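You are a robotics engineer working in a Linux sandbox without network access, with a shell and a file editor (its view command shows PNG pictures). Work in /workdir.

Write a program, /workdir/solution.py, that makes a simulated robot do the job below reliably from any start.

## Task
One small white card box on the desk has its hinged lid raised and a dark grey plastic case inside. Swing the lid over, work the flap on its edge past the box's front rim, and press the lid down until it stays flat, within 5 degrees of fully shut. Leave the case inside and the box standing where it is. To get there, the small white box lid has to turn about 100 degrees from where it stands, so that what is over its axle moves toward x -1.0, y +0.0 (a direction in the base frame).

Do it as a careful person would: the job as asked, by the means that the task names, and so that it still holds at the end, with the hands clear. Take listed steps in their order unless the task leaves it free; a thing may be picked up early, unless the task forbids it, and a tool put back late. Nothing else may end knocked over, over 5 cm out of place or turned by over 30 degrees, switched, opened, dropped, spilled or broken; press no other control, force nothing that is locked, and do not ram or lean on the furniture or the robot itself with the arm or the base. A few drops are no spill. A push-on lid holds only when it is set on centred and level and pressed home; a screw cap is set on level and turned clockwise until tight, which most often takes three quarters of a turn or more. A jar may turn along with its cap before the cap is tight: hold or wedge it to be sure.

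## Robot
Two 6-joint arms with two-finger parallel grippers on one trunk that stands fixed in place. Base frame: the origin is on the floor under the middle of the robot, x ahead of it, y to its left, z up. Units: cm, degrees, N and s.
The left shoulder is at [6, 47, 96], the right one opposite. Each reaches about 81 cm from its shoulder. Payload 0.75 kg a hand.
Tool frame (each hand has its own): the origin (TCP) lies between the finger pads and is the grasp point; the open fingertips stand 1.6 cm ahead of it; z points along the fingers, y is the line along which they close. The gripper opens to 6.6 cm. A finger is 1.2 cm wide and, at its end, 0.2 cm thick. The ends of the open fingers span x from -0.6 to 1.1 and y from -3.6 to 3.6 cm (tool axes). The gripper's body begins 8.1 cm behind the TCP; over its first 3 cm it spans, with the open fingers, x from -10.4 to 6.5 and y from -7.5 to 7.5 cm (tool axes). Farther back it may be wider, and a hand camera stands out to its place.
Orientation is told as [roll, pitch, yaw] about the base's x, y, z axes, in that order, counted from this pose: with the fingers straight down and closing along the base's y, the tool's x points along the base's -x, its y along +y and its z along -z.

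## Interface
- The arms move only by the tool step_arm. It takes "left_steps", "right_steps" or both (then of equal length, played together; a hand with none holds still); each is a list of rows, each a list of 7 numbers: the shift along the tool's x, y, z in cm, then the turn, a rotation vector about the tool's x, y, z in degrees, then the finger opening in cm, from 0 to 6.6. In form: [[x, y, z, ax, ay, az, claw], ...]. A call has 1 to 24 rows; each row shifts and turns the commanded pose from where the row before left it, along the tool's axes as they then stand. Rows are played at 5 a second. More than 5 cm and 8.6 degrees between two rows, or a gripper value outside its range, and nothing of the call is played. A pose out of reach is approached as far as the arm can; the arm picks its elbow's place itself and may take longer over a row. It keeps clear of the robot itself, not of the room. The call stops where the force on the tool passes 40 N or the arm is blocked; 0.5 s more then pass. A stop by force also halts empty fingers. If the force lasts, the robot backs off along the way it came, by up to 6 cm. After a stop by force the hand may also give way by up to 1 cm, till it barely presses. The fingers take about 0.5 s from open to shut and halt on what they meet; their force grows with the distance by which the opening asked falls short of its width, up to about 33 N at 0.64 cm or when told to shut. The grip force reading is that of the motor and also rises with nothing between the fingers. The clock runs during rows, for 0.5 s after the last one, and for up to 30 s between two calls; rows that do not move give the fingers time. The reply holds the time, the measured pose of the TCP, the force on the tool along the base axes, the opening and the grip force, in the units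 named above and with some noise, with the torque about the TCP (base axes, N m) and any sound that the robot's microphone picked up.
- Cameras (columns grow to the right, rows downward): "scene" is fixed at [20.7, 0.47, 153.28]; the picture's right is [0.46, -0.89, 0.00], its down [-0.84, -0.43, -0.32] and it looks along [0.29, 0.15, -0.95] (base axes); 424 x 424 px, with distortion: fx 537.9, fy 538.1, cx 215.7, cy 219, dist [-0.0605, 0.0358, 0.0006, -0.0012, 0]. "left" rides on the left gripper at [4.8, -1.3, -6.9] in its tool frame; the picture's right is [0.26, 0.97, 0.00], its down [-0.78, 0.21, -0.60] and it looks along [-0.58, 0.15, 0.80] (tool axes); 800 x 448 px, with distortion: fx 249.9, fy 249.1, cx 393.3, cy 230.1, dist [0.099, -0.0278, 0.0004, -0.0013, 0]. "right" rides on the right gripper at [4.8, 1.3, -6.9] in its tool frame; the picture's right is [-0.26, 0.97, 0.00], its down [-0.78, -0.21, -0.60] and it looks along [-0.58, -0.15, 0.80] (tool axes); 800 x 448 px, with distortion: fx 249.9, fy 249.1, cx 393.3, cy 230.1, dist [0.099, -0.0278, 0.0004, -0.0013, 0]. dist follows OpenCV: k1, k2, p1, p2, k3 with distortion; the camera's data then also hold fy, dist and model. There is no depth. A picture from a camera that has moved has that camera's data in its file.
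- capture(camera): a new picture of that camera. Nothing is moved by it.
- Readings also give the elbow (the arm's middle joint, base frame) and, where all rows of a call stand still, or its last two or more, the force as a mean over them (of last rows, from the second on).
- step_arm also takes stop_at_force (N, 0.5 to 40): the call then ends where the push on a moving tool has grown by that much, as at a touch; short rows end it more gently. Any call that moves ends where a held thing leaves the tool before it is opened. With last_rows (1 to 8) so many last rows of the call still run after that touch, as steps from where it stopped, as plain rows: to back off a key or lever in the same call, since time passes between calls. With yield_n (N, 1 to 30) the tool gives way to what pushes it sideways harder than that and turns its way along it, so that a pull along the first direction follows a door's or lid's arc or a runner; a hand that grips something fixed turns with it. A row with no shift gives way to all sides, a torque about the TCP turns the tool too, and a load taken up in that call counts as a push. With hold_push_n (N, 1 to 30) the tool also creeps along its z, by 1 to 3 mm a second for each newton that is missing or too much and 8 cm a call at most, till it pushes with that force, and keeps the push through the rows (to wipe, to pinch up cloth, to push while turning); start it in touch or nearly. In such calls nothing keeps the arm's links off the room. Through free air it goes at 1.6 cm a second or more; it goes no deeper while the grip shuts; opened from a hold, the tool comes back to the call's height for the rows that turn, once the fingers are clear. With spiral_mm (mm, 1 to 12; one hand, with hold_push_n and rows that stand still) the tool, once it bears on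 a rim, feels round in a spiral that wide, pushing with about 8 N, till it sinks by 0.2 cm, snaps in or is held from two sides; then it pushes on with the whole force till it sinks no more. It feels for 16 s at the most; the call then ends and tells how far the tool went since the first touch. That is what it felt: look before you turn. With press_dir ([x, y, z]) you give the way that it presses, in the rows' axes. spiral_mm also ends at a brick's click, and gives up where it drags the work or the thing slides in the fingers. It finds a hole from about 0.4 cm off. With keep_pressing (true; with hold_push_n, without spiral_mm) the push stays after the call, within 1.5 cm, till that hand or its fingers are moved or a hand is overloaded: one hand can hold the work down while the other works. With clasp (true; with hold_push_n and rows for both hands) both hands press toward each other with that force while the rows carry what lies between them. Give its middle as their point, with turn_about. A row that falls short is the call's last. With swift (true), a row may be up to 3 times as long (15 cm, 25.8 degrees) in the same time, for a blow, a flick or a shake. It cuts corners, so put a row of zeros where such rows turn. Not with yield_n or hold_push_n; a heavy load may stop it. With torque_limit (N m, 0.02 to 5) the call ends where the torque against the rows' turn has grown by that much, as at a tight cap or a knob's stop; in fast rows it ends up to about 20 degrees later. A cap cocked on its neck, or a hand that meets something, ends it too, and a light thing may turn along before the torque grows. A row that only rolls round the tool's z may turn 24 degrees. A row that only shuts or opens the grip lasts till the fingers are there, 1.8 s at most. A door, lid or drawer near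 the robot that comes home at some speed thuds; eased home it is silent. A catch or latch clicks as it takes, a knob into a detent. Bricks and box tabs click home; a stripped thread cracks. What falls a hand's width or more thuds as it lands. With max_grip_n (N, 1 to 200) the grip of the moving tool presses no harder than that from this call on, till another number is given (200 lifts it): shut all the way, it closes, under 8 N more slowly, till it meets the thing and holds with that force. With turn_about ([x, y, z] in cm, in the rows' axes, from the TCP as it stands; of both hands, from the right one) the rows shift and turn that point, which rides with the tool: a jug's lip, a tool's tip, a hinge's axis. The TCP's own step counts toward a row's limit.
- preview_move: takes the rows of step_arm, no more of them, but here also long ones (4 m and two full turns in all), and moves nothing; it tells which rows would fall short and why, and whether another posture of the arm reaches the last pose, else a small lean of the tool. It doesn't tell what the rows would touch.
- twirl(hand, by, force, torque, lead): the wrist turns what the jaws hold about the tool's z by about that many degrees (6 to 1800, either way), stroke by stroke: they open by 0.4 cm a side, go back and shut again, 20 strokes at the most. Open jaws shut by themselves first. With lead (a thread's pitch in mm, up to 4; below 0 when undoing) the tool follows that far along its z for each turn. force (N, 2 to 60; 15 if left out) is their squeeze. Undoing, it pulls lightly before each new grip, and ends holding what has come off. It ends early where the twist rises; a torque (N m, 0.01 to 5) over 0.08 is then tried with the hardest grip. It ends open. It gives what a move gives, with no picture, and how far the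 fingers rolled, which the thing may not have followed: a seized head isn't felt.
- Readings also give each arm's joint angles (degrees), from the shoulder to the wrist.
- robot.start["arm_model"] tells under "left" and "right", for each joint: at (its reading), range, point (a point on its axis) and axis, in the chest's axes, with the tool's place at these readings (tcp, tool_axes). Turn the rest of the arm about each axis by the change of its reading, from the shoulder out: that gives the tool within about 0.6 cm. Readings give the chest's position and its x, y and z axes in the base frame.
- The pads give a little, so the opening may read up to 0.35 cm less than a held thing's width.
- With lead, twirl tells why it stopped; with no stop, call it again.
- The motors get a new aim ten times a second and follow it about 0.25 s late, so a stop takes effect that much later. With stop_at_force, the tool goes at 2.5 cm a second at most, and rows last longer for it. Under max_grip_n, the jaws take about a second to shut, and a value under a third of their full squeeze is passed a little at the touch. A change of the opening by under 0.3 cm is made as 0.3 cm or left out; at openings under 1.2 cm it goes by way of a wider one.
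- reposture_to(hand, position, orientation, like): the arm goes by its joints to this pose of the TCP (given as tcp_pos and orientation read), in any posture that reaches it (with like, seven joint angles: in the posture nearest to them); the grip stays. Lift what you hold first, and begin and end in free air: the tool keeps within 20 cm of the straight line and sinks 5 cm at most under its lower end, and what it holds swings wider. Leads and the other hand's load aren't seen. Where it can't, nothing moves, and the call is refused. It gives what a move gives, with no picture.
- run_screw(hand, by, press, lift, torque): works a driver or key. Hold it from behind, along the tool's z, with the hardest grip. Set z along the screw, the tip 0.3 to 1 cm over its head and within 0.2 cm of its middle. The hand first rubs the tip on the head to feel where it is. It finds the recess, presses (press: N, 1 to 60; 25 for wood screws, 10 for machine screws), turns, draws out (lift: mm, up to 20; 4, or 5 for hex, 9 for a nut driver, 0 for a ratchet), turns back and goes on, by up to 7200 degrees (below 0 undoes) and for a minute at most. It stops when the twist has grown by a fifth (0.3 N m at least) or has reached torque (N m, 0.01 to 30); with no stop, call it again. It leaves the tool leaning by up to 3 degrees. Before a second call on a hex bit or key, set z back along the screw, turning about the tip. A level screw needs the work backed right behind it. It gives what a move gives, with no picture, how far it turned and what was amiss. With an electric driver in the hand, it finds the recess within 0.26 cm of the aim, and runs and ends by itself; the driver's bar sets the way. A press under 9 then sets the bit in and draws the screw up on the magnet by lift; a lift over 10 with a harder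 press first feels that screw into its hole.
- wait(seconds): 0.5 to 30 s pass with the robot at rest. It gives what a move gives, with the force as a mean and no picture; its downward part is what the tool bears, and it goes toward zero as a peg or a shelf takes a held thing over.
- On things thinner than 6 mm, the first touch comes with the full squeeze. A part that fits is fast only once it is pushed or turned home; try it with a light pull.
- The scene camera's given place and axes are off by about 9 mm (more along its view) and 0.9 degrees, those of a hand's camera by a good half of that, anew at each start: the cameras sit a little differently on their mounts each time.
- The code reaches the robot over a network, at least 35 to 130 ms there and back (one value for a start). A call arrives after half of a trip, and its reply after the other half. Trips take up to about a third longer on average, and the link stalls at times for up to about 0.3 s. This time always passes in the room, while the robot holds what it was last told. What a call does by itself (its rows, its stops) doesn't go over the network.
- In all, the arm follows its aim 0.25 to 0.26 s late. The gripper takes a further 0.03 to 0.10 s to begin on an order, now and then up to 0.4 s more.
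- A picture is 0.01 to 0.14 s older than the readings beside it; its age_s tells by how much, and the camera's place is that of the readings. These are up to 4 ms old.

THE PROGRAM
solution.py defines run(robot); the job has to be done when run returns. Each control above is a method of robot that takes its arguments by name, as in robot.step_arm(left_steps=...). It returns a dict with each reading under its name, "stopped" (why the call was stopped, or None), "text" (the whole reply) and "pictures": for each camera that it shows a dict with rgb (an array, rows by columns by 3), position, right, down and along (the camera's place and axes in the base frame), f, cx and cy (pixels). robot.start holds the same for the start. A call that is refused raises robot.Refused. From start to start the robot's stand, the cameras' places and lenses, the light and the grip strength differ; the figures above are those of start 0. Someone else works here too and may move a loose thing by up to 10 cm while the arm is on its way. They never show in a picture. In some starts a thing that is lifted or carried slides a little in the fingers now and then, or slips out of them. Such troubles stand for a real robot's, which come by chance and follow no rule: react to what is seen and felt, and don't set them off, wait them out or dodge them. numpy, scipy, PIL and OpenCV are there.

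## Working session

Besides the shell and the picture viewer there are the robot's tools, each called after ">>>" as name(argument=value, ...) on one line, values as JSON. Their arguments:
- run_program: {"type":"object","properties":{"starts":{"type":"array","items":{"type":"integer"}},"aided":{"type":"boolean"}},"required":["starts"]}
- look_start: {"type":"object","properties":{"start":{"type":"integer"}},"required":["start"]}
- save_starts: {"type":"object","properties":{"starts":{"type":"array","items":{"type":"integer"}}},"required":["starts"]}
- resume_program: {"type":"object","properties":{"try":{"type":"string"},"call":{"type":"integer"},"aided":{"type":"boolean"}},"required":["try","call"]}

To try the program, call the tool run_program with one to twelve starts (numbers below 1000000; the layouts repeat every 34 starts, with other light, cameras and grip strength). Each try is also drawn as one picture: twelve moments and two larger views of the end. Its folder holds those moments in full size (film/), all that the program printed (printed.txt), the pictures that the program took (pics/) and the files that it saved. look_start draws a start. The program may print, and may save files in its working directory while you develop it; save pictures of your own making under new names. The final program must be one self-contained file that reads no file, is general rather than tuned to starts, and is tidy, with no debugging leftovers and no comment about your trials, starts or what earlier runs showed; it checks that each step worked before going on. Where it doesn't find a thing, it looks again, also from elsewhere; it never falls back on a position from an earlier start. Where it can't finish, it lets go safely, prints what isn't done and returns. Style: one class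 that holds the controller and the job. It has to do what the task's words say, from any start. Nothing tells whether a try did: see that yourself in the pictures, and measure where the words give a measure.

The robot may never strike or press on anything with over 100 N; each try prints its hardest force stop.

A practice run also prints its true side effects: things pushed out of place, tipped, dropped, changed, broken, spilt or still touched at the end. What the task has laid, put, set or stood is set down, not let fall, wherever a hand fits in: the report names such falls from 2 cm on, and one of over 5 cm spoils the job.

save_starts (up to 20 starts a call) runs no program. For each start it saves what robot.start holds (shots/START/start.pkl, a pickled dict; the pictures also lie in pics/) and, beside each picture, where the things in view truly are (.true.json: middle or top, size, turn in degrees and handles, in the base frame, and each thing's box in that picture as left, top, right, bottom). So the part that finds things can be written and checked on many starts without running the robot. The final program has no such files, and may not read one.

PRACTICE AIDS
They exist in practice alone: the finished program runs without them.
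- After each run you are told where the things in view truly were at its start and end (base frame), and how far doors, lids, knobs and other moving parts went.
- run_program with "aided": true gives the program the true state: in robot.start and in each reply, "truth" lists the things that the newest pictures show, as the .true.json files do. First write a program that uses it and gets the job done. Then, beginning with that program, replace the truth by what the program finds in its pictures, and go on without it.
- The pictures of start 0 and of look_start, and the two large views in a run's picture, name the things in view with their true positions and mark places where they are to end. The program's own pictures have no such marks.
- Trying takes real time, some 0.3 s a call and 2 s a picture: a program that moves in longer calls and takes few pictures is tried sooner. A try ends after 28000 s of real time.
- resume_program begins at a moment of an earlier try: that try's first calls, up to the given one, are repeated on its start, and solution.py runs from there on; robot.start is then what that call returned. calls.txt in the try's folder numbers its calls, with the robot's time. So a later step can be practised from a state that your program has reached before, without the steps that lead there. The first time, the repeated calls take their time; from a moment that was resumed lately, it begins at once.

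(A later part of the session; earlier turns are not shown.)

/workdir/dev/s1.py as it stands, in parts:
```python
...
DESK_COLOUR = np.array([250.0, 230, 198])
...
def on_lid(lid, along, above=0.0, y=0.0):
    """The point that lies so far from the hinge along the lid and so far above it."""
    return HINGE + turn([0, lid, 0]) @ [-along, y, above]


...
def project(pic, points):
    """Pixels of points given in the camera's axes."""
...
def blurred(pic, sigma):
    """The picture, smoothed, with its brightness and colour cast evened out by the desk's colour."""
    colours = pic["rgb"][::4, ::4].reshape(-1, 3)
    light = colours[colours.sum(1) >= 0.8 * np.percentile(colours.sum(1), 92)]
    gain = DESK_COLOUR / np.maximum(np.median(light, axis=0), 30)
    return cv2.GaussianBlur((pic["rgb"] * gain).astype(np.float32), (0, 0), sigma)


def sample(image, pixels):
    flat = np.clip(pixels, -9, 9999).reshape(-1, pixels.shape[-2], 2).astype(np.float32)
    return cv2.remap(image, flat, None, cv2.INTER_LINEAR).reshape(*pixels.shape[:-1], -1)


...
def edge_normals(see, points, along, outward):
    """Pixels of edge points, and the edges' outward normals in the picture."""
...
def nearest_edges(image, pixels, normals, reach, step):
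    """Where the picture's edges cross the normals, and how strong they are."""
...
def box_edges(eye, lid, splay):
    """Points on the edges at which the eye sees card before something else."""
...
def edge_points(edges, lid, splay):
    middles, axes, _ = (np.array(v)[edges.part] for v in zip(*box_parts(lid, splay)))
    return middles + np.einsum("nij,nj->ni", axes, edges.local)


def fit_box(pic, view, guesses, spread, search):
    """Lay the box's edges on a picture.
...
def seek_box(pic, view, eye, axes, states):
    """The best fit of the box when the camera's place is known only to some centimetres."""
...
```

```bash
cd /workdir; ls runs/028_start71 runs/028_start71/pics; cat runs/028_start71/log.txt; cat runs/028_start71/printed.txt
```

```text
runs/028_start71:
calls.txt
film
film.png
fit_018.pkl
fit_030.pkl
fit_050.pkl
fit_076.pkl
fit_082.pkl
fit_092.pkl
fit_096.pkl
fit_103.pkl
fit_104.pkl
fit_113.pkl
fit_114.pkl
fit_123.pkl
fit_132.pkl
fit_133.pkl
fit_146.pkl
fit_157.pkl
joints.jsonl
log.txt
pics
printed.txt
solution.py

runs/028_start71/pics:
000_left.json
000_left.png
000_right.json
000_right.png
000_scene.json
000_scene.png
003_scene.json
003_scene.png
005_right.json
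005_right.png
008_left.json
008_left.png
010_right.json
010_right.png
016_scene.json
016_scene.png
019_right.json
019_right.png
023_scene.json
023_scene.png
026_right.json
026_right.png
030_scene.json
030_scene.png
033_right.json
033_right.png
037_left.json
037_left.png
040_right.json
040_right.png
041_left.json
041_left.png
046_left.json
046_left.png
050_right.json
050_right.png
053_right.json
053_right.png
056_left.json
056_left.png
059_right.json
059_right.png
061_right.json
061_right.png
063_right.json
063_right.png
066_right.json
066_right.png
068_right.json
068_right.png
== search
== withdraw
scene True [50.   5.7 70.6] 0.2 TRUE [50.4, 6.0, 71.9] -90.0 lid 99.6 splay 36.6
== take_posts
t=8.2 r -> [-9. -3. 12.] err [ 0.06 -0.13  0.23]   
t=11.9 l -> [ 1. 16. 12.] err [-0.23  0.09 -0.07]   
stance right 0
t=13.5 r -> [-8.  -3.5 11.5] err [0.02 0.06 0.06]   
  #18 r ok  lid 16.8 sp 37 [60 56 35] [143  97  43] at [-9.95 -6.43 11.98] d [-1.91 -2.36  0.78]  skew [-0.2  5.8 -0. ] fits 16 TRUE [50.4, 6.0, 71.9] -90.0 lid 99.6 splay 36.6
== search
== withdraw
scene True [49.9  5.8 71.3] 0.3 TRUE [50.4, 6.0, 71.9] -90.0 lid 99.6 splay 36.6
== take_posts
stance right 0
t=36.1 r -> [-8.  -3.5 11.5] err [-0.37  0.31 -0.08]   
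  #30 r ok  lid 16.9 sp 37 [107  49  34] [132  89  43] at [-10.75  -5.15  12.94] d [-2.33 -1.32  1.89]  skew [3.3 5.2 2.7] fits 16 TRUE [50.4, 6.0, 71.9] -90.0 lid 99.6 splay 36.6
== search
== withdraw
scene True [50.   5.8 71.2] 0.2 TRUE [50.4, 6.0, 71.9] -90.0 lid 99.6 splay 36.6
== take_posts
stance right 0
t=53.6 r -> [-8.  -3.5 11.5] err [-0.3  -0.02 -0.02]   
  #50 r ok  lid 17.0 sp 36 [119  54  34] [141  97  43] at [-10.67  -5.43  13.04] d [-2.31 -1.27  1.93]  skew [3.7 5.  3. ] fits 16 TRUE [50.4, 6.0, 71.9] -90.0 lid 99.6 splay 36.6
== search
== withdraw
scene True [50.   5.8 71.1] 0.2 TRUE [50.4, 6.0, 71.9] -90.0 lid 99.6 splay 36.6
== take_posts
stance right 0
t=71.1 r -> [-8.  -3.5 11.5] err [ 0.01  0.11 -0.02]   
  #76 r ok  lid 99.1 sp 40 [146  20  30] [158  29  41] at [-7.97 -5.21 11.27] d [ 0.07 -1.18  0.15]  skew [-0.  -0.1  0.6] fits 16 TRUE [50.4, 6.0, 71.9] -90.0 lid 99.6 splay 36.6
stance right 1
t=80.1 r -> [-8.  -3.5  6.5] err [-0.16  0.21 -0.02]   
stance left 0
t=84.5 l -> [-1. 10. 12.] err [-0.18  0.06 -0.21]   
  #82 l ok  lid 99.3 sp 33 [139  93  18] [147  94  19] at [-1.35 11.03 12.44] d [-0.17  0.96  0.65]  skew [1.7 1.4 1.1] fits 8 TRUE [50.4, 6.0, 71.9] -90.0 lid 99.6 splay 36.6
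stance left 0
t=87.3 l -> [-1. 10.  7.] err [-0.21 -0.   -0.03]   
== survey
  #92 r ok  lid 99.6 sp 35 [112  28  33] [129  28  33] at [-7.74 -3.93  6.04] d [0.43 0.14 0.26]  skew [0.8 0.4 1.5] fits 8 TRUE [50.4, 6.0, 71.9] -90.0 lid 99.6 splay 36.6
  #96 l ok  lid 99.5 sp 35 [140  38  42] [147  38  42] at [-1.12 10.02  6.96] d [ 0.09  0.02 -0.01]  skew [1.5 1.3 0.7] fits 8 TRUE [50.4, 6.0, 71.9] -90.0 lid 99.6 splay 36.6
== swing_lid
t=94.0 l -> [5.96 8.5  7.03] err [-0.09 -0.07 -0.28]   
  #103 l ok  lid 100.1 sp 37 [95 12  0] [124  12   0] at [5.72 8.38 7.26] d [-0.    0.29  0.19]  skew [1.6 1.1 1.2] fits 1 TRUE [50.4, 6.0, 71.9] -90.0 lid 99.6 splay 36.6
t=96.2 l -> [6.16 3.   7.37] err [-0.12 -0.24  0.04]   
t=100.7 l -> [-0.96  3.    5.88] err [-0.18 -0.01 -0.56]   
  #104 r ok  lid 27.5 sp 36 [68 35 25] [113  66  45] at [-7.75 -4.02  5.82] d [ 0.05 -0.03 -0.02]  skew [0.1 0.4 1.2] fits 9 TRUE [50.4, 6.1, 71.9] -89.0 lid 27.7 splay 36.8
t=107.2 l -> [-1.55  2.65  5.05] err [-0.03 -0.07  0.05]   
  #113 r ok  lid 20.0 sp 37 [91 50 32] [106  67  43] at [-7.74 -4.05  5.67] d [ 0.02 -0.   -0.07]  skew [-0.2  0.5  1.1] fits 1 TRUE [50.4, 6.1, 71.9] -89.0 lid 20.3 splay 36.8
t=108.5 l -> [-1.58  3.38  6.59] err [-0.08 -0.03 -0.17]   
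== back_box
t=110.1 l -> [3.5 7.  6.5] err [ 0.16 -0.41  0.29]   
  #114 l ok  lid 20.1 sp 37 [58 22  0] [89 40  6] at [3.73 6.47 6.7 ] d [ 0.07 -0.12 -0.09]  skew [1.9 1.  1.7] fits 9 TRUE [50.4, 6.1, 71.9] -89.0 lid 20.3 splay 36.8
t=113.3 l -> [4.4 3.6 1.9] err [-0.01 -0.1   0.  ]   
  #123 r ok  lid 20.0 sp 38 [93 41 31] [105  67  42] at [-7.76 -4.07  5.63] d [-0.    0.    0.05]  skew [-0.   0.4  1.2] fits 1 TRUE [50.4, 6.1, 71.9] -89.0 lid 20.3 splay 36.8
corner [52.285 11.654 71.932]
t=115.2 l -> [4.  3.6 1.9] err [-0.09 -0.07 -0.43]   
  #132 r ok  lid 17.6 sp 37 [41 40 35] [112  71  44] at [-8.98 -5.07  6.54] d [-1.21 -0.99  0.93]  skew [ 1.1 -0.3  2.2] fits 9 TRUE [50.4, 6.1, 71.9] -89.0 lid 20.3 splay 36.9
corner [53.359 12.963 71.335]
t=117.3 l -> [3.83 3.6  1.9 ] err [-0.07 -0.02 -0.36]   
  #133 r ok  lid 17.7 sp 35 [41 44 33] [113  73  44] at [-8.98 -5.01  6.51] d [ 0.    0.06 -0.02]  skew [ 1.1 -0.2  2.8] fits 9 TRUE [50.3, 6.1, 71.9] -89.0 lid 20.3 splay 36.9
corner [53.25  13.03  71.354]
t=119.6 l -> [3.66 3.6  1.9 ] err [ 0.06 -0.02 -0.37]   
  #146 r ok  lid 15.9 sp 35 [71 34 28] [91 64 40] at [-7.68 -3.35  4.48] d [ 1.3   1.68 -2.01]  skew [0.9 5.5 3.2] fits 9 TRUE [50.3, 6.1, 71.9] -88.0 lid 20.3 splay 36.9
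corner [51.596 11.319 72.239]
== tuck_flap
t=123.1 r -> [-5.5  0.5  5.5] err [ 0.09 -0.18  0.04]   ('L', array([3.68, 3.56, 1.61]))
  #157 r BAD lid 12.0 sp 37 [31 27  4] [79 48 37] at [-5.41  0.32  5.54] d [0. 0. 0.]  skew [0.9 5.5 3.2] fits 9 TRUE [50.3, 6.1, 71.9] -88.0 lid 20.3 splay 36.9
== withdraw
Drawing back: the box is out of the right hand's reach.
Drawing back: the box is out of the right hand's reach.
Drawing back: the box is out of the right hand's reach.
right stance 1; surve  99.6/37 (99.6/-36.6); swing  20.0/37 (20.3/-36.8); Drawing back: the right camera does not show the box where it was.
Not done: the box is not known to be shut, as the right camera does not show the box where it was.
```

```bash
cd /workdir; cat dev/show.py; cat dev/rp2.py; cat dev/t3.py; cat dev/dv.py; cat dev/lg.py; cat dev/tl.sh
```

```text
import pickle,glob,sys,os
exec(open(os.environ.get('S1','/workdir/dev/s1.py')).read()); exec(open('/workdir/dev/dv.py').read())
np.set_printoptions(precision=2,suppress=True,linewidth=220)
ims=[]
for a in sys.argv[1:]:
    run,st,n=a.split(':'); f=f'runs/{int(run):03d}_start{st}/fit_{int(n):03d}.pkl'
    pic,view,g,sp,se,T,cam,stage=pickle.load(open(f,'rb'))[:8]; view=view.astype(np.float32)
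    r=fit_box(pic,view,g,sp,se)
    print(a,stage,'lid %.1f splay %.0f'%(r.lid,r.splay),r.hits,r.shown,'true',T.get('small white box lid',{}).get('now'),T.get('small white box tuck flap',{}).get('now'))
    im=draw(pic,r,2,view); x0=int(np.clip(np.median(r.dbg[0][:,0])*2-400,0,800)); im=im[:600,x0:x0+800].copy(); cv2.putText(im,a,(5,20),0,0.7,(0,255,255),2); ims.append(im)
grid(ims,2)
import pickle,glob,sys,os
from multiprocessing import Pool
exec(open(os.environ.get('S1','/workdir/dev/s1.py')).read()); exec(open('/workdir/dev/dv.py').read())
cv2.setNumThreads(1)
np.set_printoptions(precision=2,suppress=True,linewidth=220)
def one(f):
    pic,view,g,sp,se,T,cam,stage=pickle.load(open(f,'rb'))[:8]; view=view.astype(np.float32)
    r=fit_box(pic,view,g,sp,se)
    return f,cam,stage,se,r.lid,r.splay,T.get('small white box lid',{}).get('now',np.nan),-T.get('small white box tuck flap',{}).get('now',np.nan),r.hits,r.shown,r.eye
if __name__=='__main__':
    fs=sorted(sum([glob.glob(a+'/fit_*.pkl') for a in sys.argv[1:]],[]))
    R=Pool(os.cpu_count()).map(one,fs); pickle.dump(R,open('/tmp/rp2.pkl','wb'))
    for key in sorted({(r[1],r[2]) for r in R}):
        S=[r for r in R if (r[1],r[2])==key and r[3]<50]
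        if not S: continue
        el=np.array([r[4]-r[6] for r in S]); es=np.array([r[5]-r[7] for r in S]); sh=np.array([r[8][0]/max(r[9][0],1) for r in S]); al=np.array([r[8].sum()/max(r[9].sum(),1) for r in S])
        print('%-6s %-12s n=%3d lid err %5.2f ± %.2f max %.1f | splay %5.1f ± %.1f max %.0f | tray share mean %.2f min %.2f all min %.2f  minhits %d'%(*key,len(S),np.nanmean(el),np.nanstd(el),np.nanmax(abs(el)),np.nanmean(es),np.nanstd(es),np.nanmax(abs(es)),sh.mean(),sh.min(),al.min(),min(r[8][0] for r in S)),S[int(np.nanargmax(abs(el)))][0][5:-4],S[int(sh.argmin())][0][5:-4])
import sys,glob,os
exec(open(os.environ.get('S1','/workdir/dev/s1.py')).read()); exec(open('/workdir/dev/dv.py').read())
from multiprocessing import Pool
cv2.setNumThreads(1)
def one(n):
    st=pickle.load(open(f'/workdir/shots/{n}/start.pkl','rb')); T=things(json.load(open(f'/workdir/shots/{n}/pics/000_scene.true.json')))
    c=np.array(T['small white box']['centre'])-[0,0,1.25]; out=f'{n:3d} {c.round(1)} yaw {T["small white box"].get("yaw")} '
    for cam in ('scene','left','right'):
      pic=st['pictures'][cam]; res=[]
      for place,yaw in open_trays(pic):
        frame = turn([0, 0, yaw])
        fit = SimpleNamespace(eye=(pic["position"] - place) @ frame, axes=frame.T @ camera_axes(pic))
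        for _ in range(2):
            fit = fit_box(pic, clear_view(pic), [(fit.eye, fit.axes, RAISED, SPLAYED)],[2, 2, 4, 1, 1, 5, 8, 1], 8)
        f=fit
        Q=camera_axes(pic)@f.axes.T; o=pic['position']-Q@f.eye
        res.append((round(f.hits.sum()/max(200,f.shown.sum()),2),(o-c).round(1).tolist(),round(heading(Q))))
      out+=f'| {cam[0]} {max(res) if res else None} '
    return out
if __name__=='__main__':
    for o in Pool(2).map(one,list(map(int,sys.argv[1:]))): print(o)
import pickle, json
def draw(pic,fit,s=2,view=None):
    im=pic['rgb'][...,::-1].copy()
    if view is not None: im[cv2.morphologyEx(view,cv2.MORPH_GRADIENT,np.ones((2,2)))>0]=(255,255,0)
    im=cv2.resize(im,None,fx=s,fy=s,interpolation=cv2.INTER_CUBIC)
    if fit is not None:
      for p,ok,g in zip(*fit.dbg):
        if np.abs(p).max()<3000: cv2.circle(im,tuple(np.round((p+0.5)*s-0.5).astype(int)),1,(0,200,0) if g else (0,0,255) if ok else (255,0,255),-1)
    return im
def loadpic(f):
    p=json.load(open(f.replace('.png','.json'))); p={k:np.array(v) if isinstance(v,list) else v for k,v in p.items()}
    p['rgb']=cv2.imread(f)[...,::-1].copy(); return p
def grid(ims,c,out='/tmp/m.png'):
    ims=list(ims)
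    while len(ims)%c: ims.append(ims[0]*0)
    cv2.imwrite(out,np.vstack([np.hstack(ims[i:i+c]) for i in range(0,len(ims),c)]))
def things(t):
    if t is None: return {}
    if isinstance(t,dict): t=t.get('things',t)
    return {a['name']:a for a in t}
import re,sys,numpy as np,collections
D=collections.defaultdict(list)
for d in sys.argv[1:]:
    stage=''
    for l in open(d+'/log.txt'):
        if l.startswith('=='): stage=l.split()[1]
        m=re.match(r'\s+#(\d+) (\w) (ok |BAD) lid (\S+) sp (\S+) \[([^]]*)\] \[([^]]*)\] at \[([^]]*)\] d \[([^]]*)\].*skew \[([^]]*)\]',l)
        if m:
            h,s,dd,sk=(np.array(m.group(i).split(),float) for i in (6,7,9,10))
            if m.group(3)=='BAD': print(d,l[:70].strip()); continue
            D[stage,m.group(2)].append((h[0]/s[0],h.sum()/s.sum(),h[0],np.linalg.norm(dd),np.hypot(*sk[:2]),d[5:]+':'+m.group(1)))
for k,v in sorted(D.items()):
    a=np.array([x[:5] for x in v])
    print('%-11s %s n=%3d tray %.2f %.2f all %.2f %.2f minhits %3d maxjump %.1f maxtilt %.1f'%(*k,len(v),a[:,0].min(),np.percentile(a[:,0],5),a[:,1].min(),np.percentile(a[:,1],5),a[:,2].min(),a[:,3].max(),a[:,4].max()),v[a[:,0].argmin()][5],v[a[:,1].argmin()][5],v[a[:,3].argmax()][5])
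#!/bin/bash
for d in "$@"; do echo "## $d"; awk '/== tuck_flap/{p=1} /== return_to/{p=0} p' /workdir/runs/$d/log.txt | sed -e 's/\] \[[ 0-9]*\] at/] at/' -e 's/ d \[[^]]*\]//' -e 's/skew \[[^]]*\]//' -e 's/  */ /g' | cut -c1-150; done
```

View /workdir/runs/028_start71/pics/010_right.png

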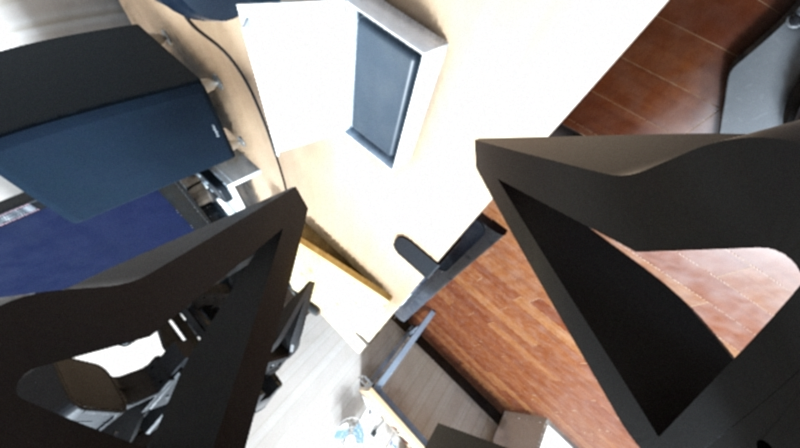

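View /workdir/runs/028_start71/pics/061_right.png

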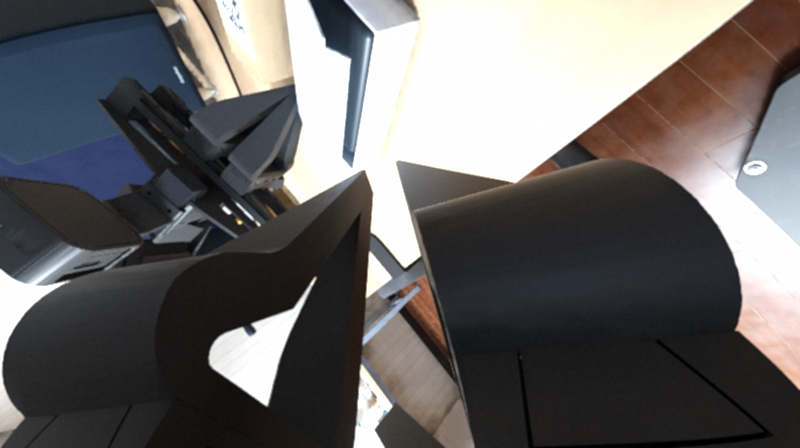

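```bash
cd /workdir; python3 dev/show.py 28:71:18 28:71:76 28:71:123 28:71:132 28:71:146 28:71:157
```

```text
28:71:18 take_posts lid 16.8 splay 37 [60. 56. 35.] [143.  97.  43.] true 99.6 -36.6
28:71:76 take_posts lid 99.1 splay 40 [146.  20.  30.] [158.  29.  41.] true 99.6 -36.6
28:71:123 back_box lid 20.0 splay 38 [93. 41. 31.] [105.  67.  42.] true 20.3 -36.8
28:71:132 back_box lid 17.6 splay 37 [41. 40. 35.] [112.  71.  44.] true 20.3 -36.9
28:71:146 back_box lid 15.9 splay 35 [71. 34. 28.] [91. 64. 40.] true 20.3 -36.9
28:71:157 tuck_flap lid 12.0 splay 37 [31. 27.  4.] [79. 48. 37.] true 20.3 -36.9
```

View /tmp/m.png

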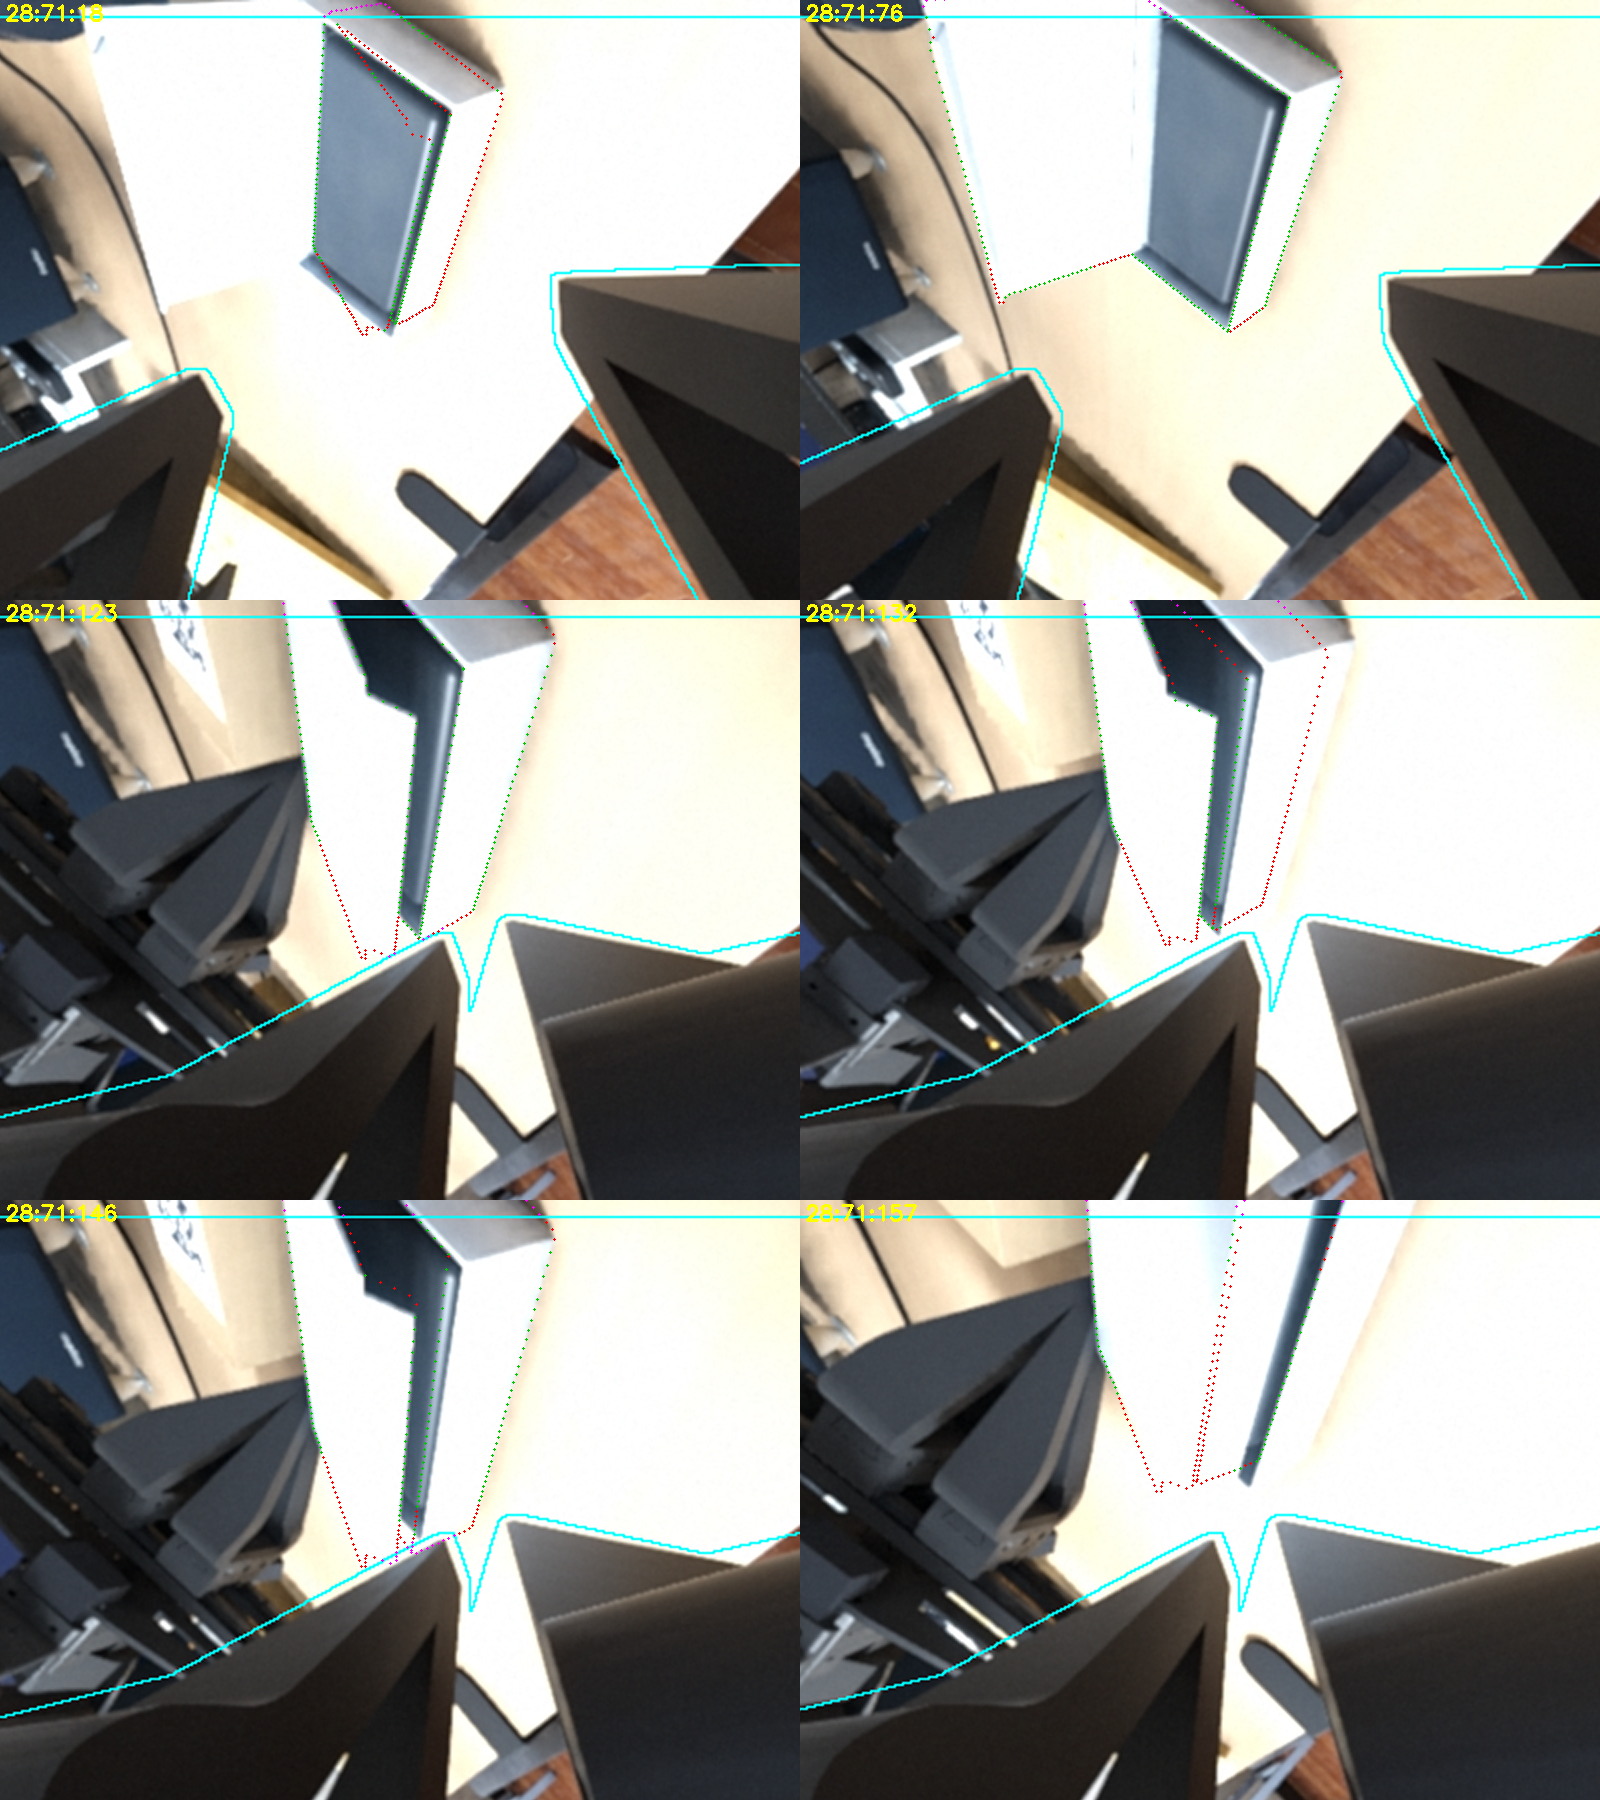

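```bash
cd /workdir; cat > /tmp/ex.py <<'E'
import glob,cv2,numpy as np,sys
np.set_printoptions(precision=2,suppress=True,linewidth=200)
def st(f):
    rgb=cv2.imread(f)[...,::-1]; c=rgb[::4,::4].reshape(-1,3)
    light=c[c.sum(1)>=0.8*np.percentile(c.sum(1),92)]
    m=np.median(light,0)
    u=c[c.max(1)<250]; l2=u[u.sum(1)>=0.8*np.percentile(u.sum(1),92)]
    return m,(light.min(1)>=250).mean(),np.median(l2,0),len(l2)/len(c)
for f in sorted(glob.glob('runs/028_start71/pics/*_right.png')+glob.glob('runs/028_start71/pics/*_left.png')+glob.glob('runs/028_start71/pics/*_scene.png'),key=lambda f:(f[-8:],f)):
    m,s,m2,n=st(f); print(f[-13:],m,round(s,2),m2,round(n,2))
R=[]
for n in range(94):
    for cam in ('left','right','scene'):
        m,s,m2,k=st(f'shots/{n}/pics/000_{cam}.png'); R.append((m[2],n,cam,m,s,m2))
R.sort(key=lambda r:-r[0])
for r in R[:25]+R[-6:]: print(r[1:3],r[3],round(r[4],2),r[5])
a=np.array([r[3] for r in R if r[3].max()<250 and r[2]!='scene']); print(len(a),np.percentile(a[:,2]/a[:,0],[0,5,50,95,100]),np.percentile(a[:,1]/a[:,0],[0,5,50,95,100]))
E
python3 /tmp/ex.py
```

```text
000_scene.png [255. 241. 216.] 0.03 [220. 194. 178.] 0.1
003_scene.png [255. 241. 218.] 0.02 [221. 195. 179.] 0.11
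016_scene.png [254. 236. 212.] 0.02 [221. 194. 177.] 0.12
023_scene.png [254. 236. 212.] 0.02 [221. 194. 177.] 0.12
030_scene.png [254. 236. 212.] 0.02 [221. 194. 177.] 0.12
000_right.png [254. 254. 253.] 0.54 [229. 227. 226.] 0.08
005_right.png [255. 255. 254.] 0.66 [214. 182. 170.] 0.14
010_right.png [255. 255. 254.] 0.69 [202. 164. 165.] 0.14
019_right.png [254. 254. 243.] 0.3 [215. 199. 189.] 0.11
026_right.png [254. 254. 237.] 0.26 [215. 204. 195.] 0.11
033_right.png [254. 254. 237.] 0.25 [216. 204. 196.] 0.11
040_right.png [254. 253. 229.] 0.29 [229. 217. 195.] 0.09
050_right.png [255. 254. 248.] 0.47 [190. 188. 180.] 0.09
053_right.png [255. 254. 245.] 0.42 [200. 192. 187.] 0.09
059_right.png [254. 254. 238.] 0.22 [218. 201. 194.] 0.09
061_right.png [255. 255. 253.] 0.6 [180. 178. 177.] 0.1
063_right.png [255. 255. 253.] 0.56 [184. 184. 181.] 0.09
066_right.png [255. 254. 245.] 0.43 [207. 195. 189.] 0.09
068_right.png [255. 255. 254.] 0.74 [218. 198. 190.] 0.08
/000_left.png [255. 255. 244.] 0.34 [197. 143. 119.] 0.14
/008_left.png [254. 245. 220.] 0.09 [226. 208. 195.] 0.17
/037_left.png [252. 233. 217.] 0.2 [218. 207. 201.] 0.17
/041_left.png [254. 234. 214.] 0.12 [218. 202. 188.] 0.2
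/046_left.png [255. 254. 226.] 0.11 [212. 192. 169.] 0.09
/056_left.png [255. 254. 235.] 0.21 [198. 171. 146.] 0.11
(71, 'right') [254. 254. 253.] 0.54 [229. 227. 226.]
(71, 'left') [255. 255. 244.] 0.34 [197. 143. 119.]
(44, 'scene') [255. 255. 243.] 0.41 [205.  193.5 173. ]
(33, 'left') [255. 254. 234.] 0.19 [206. 186. 152.]
(31, 'left') [255. 254. 228.] 0.08 [220. 214. 186.]
(89, 'left') [254. 249. 226.] 0.08 [226. 223. 200.]
(40, 'right') [240. 242. 224.] 0.0 [186. 192. 192.]
(2, 'right') [253. 248. 223.] 0.02 [198. 197. 192.]
(77, 'right') [252. 245. 222.] 0.01 [199. 205. 199.]
(33, 'right') [254. 251. 221.] 0.07 [208. 204. 194.]
(10, 'left') [254. 248. 220.] 0.05 [212. 204. 183.]
(93, 'right') [255. 254. 220.] 0.08 [213. 208. 191.]
(48, 'scene') [254. 250. 219.] 0.03 [121. 128. 132.]
(8, 'scene') [253. 241. 218.] 0.04 [202. 186. 163.]
(31, 'scene') [255. 251. 218.] 0.04 [205. 191. 160.]
(39, 'scene') [254. 252. 218.] 0.03 [223.5 198.  166. ]
(3, 'right') [245. 236. 217.] 0.0 [244. 234. 217.]
(56, 'scene') [254. 246. 216.] 0.04 [214. 193. 166.]
(71, 'scene') [255. 241. 216.] 0.03 [220. 194. 178.]
(18, 'right') [254. 253. 214.] 0.03 [203. 197. 183.]
(42, 'scene') [246. 240. 214.] 0.03 [238. 228. 205.]
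(77, 'left') [244. 235. 214.] 0.14 [231. 220. 197.]
(52, 'left') [255. 252. 212.] 0.07 [228. 212. 174.]
(5, 'right') [248. 241. 211.] 0.02 [201. 202. 194.]
(49, 'scene') [254. 242. 210.] 0.05 [216. 190. 157.]
(84, 'scene') [196. 176. 144.] 0.0 [196. 176. 144.]
(26, 'left') [193. 176. 143.] 0.0 [193. 176. 143.]
(67, 'left') [192. 175. 143.] 0.0 [192. 175. 143.]
(82, 'left') [176. 163. 142.] 0.0 [176. 163. 142.]
(1, 'right') [197. 169. 141.] 0.0 [197. 169. 141.]
(82, 'right') [169. 155. 134.] 0.0 [169. 155. 134.]
156 [0.72 0.73 0.81 0.88 0.98] [0.86 0.89 0.93 0.97 1.02]
```

```bash
cd /workdir; cp dev/s1.py dev/s1_e.py; cp dev/s2.py dev/s2_g.py
python3 - <<'E'
s=open('dev/s1.py').read()
s=s.replace("""    gain = DESK_COLOUR / np.maximum(np.median(light, axis=0), 30)
""","""    gain = DESK_COLOUR / np.maximum(np.median(light, axis=0), 30)
    gain = np.minimum(gain, 1.1 * gain[2])      # Where the desk is burnt out, white is to stay white.
""")
open('dev/s1.py','w').write(s)
E
python3 dev/show.py 28:71:18 28:71:76 28:71:123 28:71:132 28:71:146 28:71:157
cat > /tmp/a.py <<'E'
import pickle,glob,sys,os
exec(open('/workdir/dev/s1.py').read()); exec(open('/workdir/dev/dv.py').read())
np.set_printoptions(precision=2,suppress=True,linewidth=220)
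def L(n): return pickle.load(open(f'runs/028_start71/fit_{n:03d}.pkl','rb'))
ref=L(123); r0=fit_box(ref[0],ref[1].astype(np.float32),*ref[2:5]); print(r0.eye)
ims=[]
for n in (104,113,123,132,133,146):
    pic,view=L(n)[:2]; view=view.astype(np.float32)
    r=fit_box(pic,view,[(r0.eye,r0.axes,27 if n==104 else 20,37)],[0.4,0.4,0.4,0.5,0.5,2,3,5],16)
    s=seek_box(pic,view,r0.eye,r0.axes,[(27 if n==104 else 20,37)])
    print(n,r.eye,r.lid,r.splay,r.hits,r.shown,round(r.share,2),r.score,'| seek',s.eye,round(s.lid,1),s.score)
ref=L(76); r0=fit_box(ref[0],ref[1].astype(np.float32),*ref[2:5]); print(r0.eye)
for n in (18,30,50,76):
    pic,view=L(n)[:2]; view=view.astype(np.float32)
    e=r0.eye+[0,1.2,0]
    s=seek_box(pic,view,e,r0.axes,[(100,36.6)])
    LIDS = (0, 4, 9, 14, 19, 25, 33, 42, 52, 63, 75, 87, 100, 112)
    o=seek_box(pic,view,e,r0.axes,[(l,36.6) for l in LIDS])
    print(n,s.eye,round(s.lid,1),s.hits,s.shown,round(s.share,2),s.score,'| any',o.eye,round(o.lid,1),o.score)
E
python3 /tmp/a.py
```

```text
28:71:18 take_posts lid 16.7 splay 37 [106.  55.  36.] [142.  97.  43.] true 99.6 -36.6
28:71:76 take_posts lid 98.8 splay 40 [149.  24.  31.] [158.  29.  41.] true 99.6 -36.6
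28:71:123 back_box lid 20.0 splay 38 [95. 41. 31.] [105.  67.  42.] true 20.3 -36.8
28:71:132 back_box lid 17.6 splay 37 [40. 42. 35.] [113.  73.  44.] true 20.3 -36.9
28:71:146 back_box lid 15.9 splay 35 [74. 34. 28.] [91. 64. 40.] true 20.3 -36.9
28:71:157 tuck_flap lid 11.4 splay 37 [28. 12.  0.] [39. 41.  4.] true 20.3 -36.9
[-10.68 -11.15  10.8 ]
104 [-10.63 -11.13  10.89] 27.30248067457036 36.47360439112972 [97. 34. 25.] [112.  66.  45.] 0.7 245 | seek [-10.6  -11.15  10.81] 27.2 239
113 [-10.65 -11.18  10.79] 19.996000920236742 36.93896109775593 [94. 50. 32.] [106.  67.  43.] 0.81 312 | seek [-10.63 -11.2   10.75] 20.0 312
123 [-10.7  -11.13  10.83] 20.025010402681616 38.133473553963846 [96. 42. 31.] [105.  67.  42.] 0.79 293 | seek [-10.71 -11.11  10.84] 20.0 302
132 [-10.66 -11.07  10.68] 19.75513476767575 37.711923517460875 [68. 41. 31.] [102.  67.  42.] 0.66 209 | seek [-10.68 -11.01  10.64] 19.7 214
133 [-10.74 -10.99  10.67] 19.796637740054628 37.36799509250869 [79. 42. 31.] [101.  68.  41.] 0.72 246 | seek [-10.77 -10.93  10.64] 19.7 244
146 [-10.8  -10.98  10.74] 19.97105921874028 37.43975770411233 [95. 42. 32.] [101.  68.  41.] 0.8 297 | seek [-10.83 -10.94  10.75] 20.0 288
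[-11.4  -11.54  17.06]
18 [-11.35 -11.72  16.88] 102.1 [111.   2.  37.] [166.  29.  41.] 0.64 214 | any [-11.7  -11.61  16.7 ] 105.2 321
30 [-11.83 -11.41  17.06] 98.2 [135.  13.  28.] [147.  27.  40.] 0.82 314 | any [-14.91 -10.94  18.76] 16.8 324
50 [-11.78 -11.66  17.11] 98.7 [145.  17.  28.] [157.  29.  41.] 0.84 343 | any [-11.77 -11.67  17.1 ] 98.7 343
76 [-11.42 -11.54  17.07] 98.7 [150.  23.  31.] [159.  29.  41.] 0.89 383 | any [-11.42 -11.53  17.07] 98.7 383
```

```bash
cd /workdir; ls runs | tr '\n' ' '; cat > /tmp/b.py <<'E'
import pickle,glob,sys,os
from multiprocessing import Pool
exec(open('/workdir/dev/s1.py').read()); exec(open('/workdir/dev/dv.py').read())
cv2.setNumThreads(1)
np.set_printoptions(precision=2,suppress=True,linewidth=220)
def one(f):
    pic,view,g,sp,se,T,cam,stage=pickle.load(open(f,'rb'))[:8]; view=view.astype(np.float32)
    r=fit_box(pic,view,g,sp,se)
    e=box_edges(r.eye,r.lid,r.splay); px,n=edge_normals(lambda p:project(pic,(p-r.eye)@r.axes),edge_points(e,r.lid,r.splay),e.along,e.outward)
    im=blurred(pic,0.7); t,s=nearest_edges(im,px,n,3,card_step); ok=(np.linalg.norm(t-px,axis=1)<1)&(s>0.2)&(sample(view,px)[:,0]>0.5)
    a=sample(im,t-2*n).mean(-1)[ok]; b=sample(im,t+2*n).mean(-1)[ok]
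    return f,cam,stage,a/b,a,r.lid
if __name__=='__main__':
    fs=sorted(sum([glob.glob(a+'/fit_*.pkl') for a in sys.argv[1:]],[]))
    R=Pool(2).map(one,fs)
    for key in sorted({(r[1],r[2]) for r in R}):
        S=[r for r in R if (r[1],r[2])==key]; q=np.concatenate([r[3] for r in S])
        print(key,len(S),np.percentile(q,[0.1,1,5,10,25]),[round((q<t).mean(),3) for t in (.5,.6,.7,.8)],'worst',max(round((r[3]<0.7).mean(),2) for r in S))
    for r in R:
        if 'start71' in r[0]: print(r[0],round(r[5]),[int((r[3]<t).sum()) for t in (.5,.6,.7,.8)],len(r[3]))
E
python3 /tmp/b.py runs/028_start* runs/025_start1[4-8]
```

```text
002_start1 004_start0 005_start0 006_start0 007_start2 008_start2 008_start3 009_start2 010_start2 011_start0 012_start2 013_start2 014_start2 015_start0 015_start1 015_start2 015_start3 016_start0 016_start1 016_start3 017_start4 017_start5 017_start6 018_start6 018_start7 018_start8 019_start10 019_start8 019_start9 020_start11 020_start12 020_start13 024_start12 024_start31 024_start33 024_start44 024_start48 025_start14 025_start15 025_start16 025_start17 025_start18 025_start19 025_start20 025_start21 025_start22 025_start23 026_start16 026_start18 026_start19 026_start23 026_start48 027_start34 027_start35 027_start36 028_start71 028_start77 028_start82 028_start89 ('left', 'back_box') 9 [0.28 0.31 0.41 0.69 0.81] [np.float64(0.061), np.float64(0.065), np.float64(0.115), np.float64(0.24)] worst 0.16
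('left', 'survey') 150 [0.51 0.64 0.72 0.78 1.23] [np.float64(0.001), np.float64(0.004), np.float64(0.035), np.float64(0.113)] worst 0.35
('left', 'swing_lid') 9 [0.5  0.58 0.64 0.67 0.73] [np.float64(0.001), np.float64(0.022), np.float64(0.175), np.float64(0.407)] worst 0.26
('left', 'take_posts') 44 [0.66 0.7  0.75 0.81 1.24] [np.float64(0.0), np.float64(0.0), np.float64(0.009), np.float64(0.089)] worst 0.05
('right', 'back_box') 31 [0.33 0.7  1.09 1.12 1.24] [np.float64(0.004), np.float64(0.008), np.float64(0.01), np.float64(0.011)] worst 0.05
('right', 'press_lid') 31 [0.68 1.02 1.14 1.19 1.25] [np.float64(0.0), np.float64(0.0), np.float64(0.002), np.float64(0.005)] worst 0.02
('right', 'survey') 145 [0.48 0.6  1.06 1.13 1.2 ] [np.float64(0.001), np.float64(0.01), np.float64(0.024), np.float64(0.037)] worst 0.08
('right', 'swing_lid') 24 [0.27 0.34 0.68 0.97 1.18] [np.float64(0.02), np.float64(0.027), np.float64(0.054), np.float64(0.068)] worst 0.09
('right', 'take_posts') 47 [0.46 0.52 0.56 0.6  1.23] [np.float64(0.003), np.float64(0.105), np.float64(0.12), np.float64(0.122)] worst 0.25
('right', 'tuck_flap') 68 [0.52 0.83 1.04 1.1  1.21] [np.float64(0.001), np.float64(0.002), np.float64(0.003), np.float64(0.007)] worst 0.05
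runs/028_start71/fit_018.pkl 17 [5, 33, 49, 50] 195
runs/028_start71/fit_030.pkl 17 [0, 39, 45, 45] 196
runs/028_start71/fit_050.pkl 17 [4, 45, 48, 48] 210
runs/028_start71/fit_076.pkl 99 [0, 12, 25, 26] 202
runs/028_start71/fit_082.pkl 99 [0, 0, 0, 14] 251
runs/028_start71/fit_092.pkl 100 [0, 1, 1, 1] 174
runs/028_start71/fit_096.pkl 99 [0, 0, 6, 23] 220
runs/028_start71/fit_103.pkl 100 [0, 0, 9, 47] 121
runs/028_start71/fit_104.pkl 27 [6, 10, 12, 12] 155
runs/028_start71/fit_113.pkl 20 [1, 3, 4, 17] 176
runs/028_start71/fit_114.pkl 20 [9, 9, 10, 27] 97
runs/028_start71/fit_123.pkl 20 [2, 3, 3, 4] 167
runs/028_start71/fit_132.pkl 18 [1, 4, 6, 6] 116
runs/028_start71/fit_133.pkl 18 [0, 4, 6, 6] 117
runs/028_start71/fit_146.pkl 16 [0, 0, 1, 3] 135
runs/028_start71/fit_157.pkl 11 [0, 0, 0, 0] 38
```

```bash
cd /workdir; cat > /tmp/b.py <<'E'
import pickle,glob,sys,os
from multiprocessing import Pool
exec(open('/workdir/dev/s1.py').read()); exec(open('/workdir/dev/dv.py').read())
cv2.setNumThreads(1)
np.set_printoptions(precision=2,suppress=True,linewidth=220)
def one(f):
    pic,view,g,sp,se,T,cam,stage=pickle.load(open(f,'rb'))[:8]; view=view.astype(np.float32)
    r=fit_box(pic,view,g,sp,se)
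    pts=np.array([on_lid(r.lid,a,0,y) for a in np.linspace(1,5,5) for y in np.linspace(-3.5,3.5,8)])
    px=project(pic,(pts-r.eye)@r.axes); ok=sample(view,px)[:,0]>0.5
    a=sample(blurred(pic,0.7),px).mean(-1)[ok]
    return f,cam,stage,a,r.lid,T.get('small white box lid',{}).get('now')
if __name__=='__main__':
    fs=sorted(sum([glob.glob(a+'/fit_*.pkl') for a in sys.argv[1:]],[]))
    R=Pool(2).map(one,fs)
    for key in sorted({(r[1],r[2],r[4]>60) for r in R}):
        S=[r for r in R if (r[1],r[2],r[4]>60)==key]; q=np.concatenate([r[3] for r in S])
        if len(q): print(key,len(S),np.percentile(q,[0.1,1,5,10,25,50]),[float(round((q<t).mean(),3)) for t in (100,120,140,160)],'worst',max(((r[3]<140).sum(),r[0]) for r in S))
    for r in R:
        if 'start71' in r[0]: print(r[0],round(r[4]),[int((r[3]<t).sum()) for t in (100,120,140,160)],len(r[3]))
E
python3 /tmp/b.py runs/028_start* runs/026_start*
```

```text
('left', 'back_box', np.False_) 9 [225.23 226.17 226.95 227.65 232.61 246.77] [0.0, 0.0, 0.0, 0.0] worst (np.int64(0), 'runs/028_start89/fit_039.pkl')
('left', 'survey', np.False_) 96 [247.21 252.52 258.59 262.19 266.04 273.25] [0.0, 0.0, 0.0, 0.0] worst (np.int64(0), 'runs/028_start89/fit_083.pkl')
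('left', 'survey', np.True_) 44 [244.88 245.37 257.1  259.69 260.7  277.17] [0.0, 0.0, 0.0, 0.0] worst (np.int64(0), 'runs/028_start89/fit_030.pkl')
('left', 'swing_lid', np.True_) 9 [31.8  32.23 34.48 37.75 53.98 88.77] [0.563, 0.704, 0.817, 0.817] worst (np.int64(11), 'runs/028_start89/fit_035.pkl')
('left', 'take_posts', np.True_) 44 [ 42.2   79.99 220.58 256.06 274.2  282.59] [0.021, 0.031, 0.032, 0.033] worst (np.int64(19), 'runs/026_start19/fit_010.pkl')
('right', 'back_box', np.False_) 30 [211.64 212.3  212.77 224.43 240.51 251.67] [0.0, 0.0, 0.0, 0.0] worst (np.int64(0), 'runs/028_start89/fit_043.pkl')
('right', 'press_lid', np.False_) 24 [ 99.84 119.61 139.43 156.26 184.4  225.53] [0.001, 0.012, 0.052, 0.12] worst (np.int64(5), 'runs/026_start16/fit_067.pkl')
('right', 'survey', np.False_) 96 [231.01 235.08 249.02 249.79 262.94 271.38] [0.0, 0.0, 0.0, 0.0] worst (np.int64(0), 'runs/028_start89/fit_075.pkl')
('right', 'survey', np.True_) 49 [ 24.97 205.11 247.43 251.   252.69 258.01] [0.004, 0.004, 0.005, 0.005] worst (np.int64(5), 'runs/026_start23/fit_018.pkl')
('right', 'swing_lid', np.False_) 23 [ 68.44 108.42 145.28 160.26 216.17 243.72] [0.006, 0.023, 0.044, 0.099] worst (np.int64(9), 'runs/026_start19/fit_035.pkl')
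('right', 'take_posts', np.False_) 3 [ 77.03  78.25 108.79 110.91 114.53 118.3 ] [0.042, 0.65, 1.0, 1.0] worst (np.int64(40), 'runs/028_start71/fit_050.pkl')
('right', 'take_posts', np.True_) 44 [225.37 225.7  248.23 249.26 250.6  257.77] [0.0, 0.0, 0.0, 0.0] worst (np.int64(0), 'runs/028_start89/fit_004.pkl')
('right', 'tuck_flap', np.False_) 67 [111.42 132.21 142.05 147.96 163.81 197.05] [0.001, 0.001, 0.035, 0.215] worst (np.int64(7), 'runs/026_start23/fit_046.pkl')
runs/028_start71/fit_018.pkl 17 [1, 17, 40, 40] 40
runs/028_start71/fit_030.pkl 17 [2, 28, 40, 40] 40
runs/028_start71/fit_050.pkl 17 [2, 33, 40, 40] 40
runs/028_start71/fit_076.pkl 99 [0, 0, 0, 0] 40
runs/028_start71/fit_082.pkl 99 [0, 0, 0, 0] 40
runs/028_start71/fit_092.pkl 100 [0, 0, 0, 0] 30
runs/028_start71/fit_096.pkl 99 [0, 0, 0, 0] 34
runs/028_start71/fit_103.pkl 100 [2, 2, 4, 4] 4
runs/028_start71/fit_104.pkl 27 [0, 0, 0, 0] 36
runs/028_start71/fit_113.pkl 20 [0, 0, 0, 1] 37
runs/028_start71/fit_114.pkl 20 [0, 0, 0, 0] 20
runs/028_start71/fit_123.pkl 20 [0, 0, 0, 0] 37
runs/028_start71/fit_132.pkl 18 [0, 0, 0, 0] 38
runs/028_start71/fit_133.pkl 18 [0, 0, 0, 0] 38
runs/028_start71/fit_146.pkl 16 [0, 0, 0, 0] 36
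runs/028_start71/fit_157.pkl 11 [1, 2, 4, 5] 18
```

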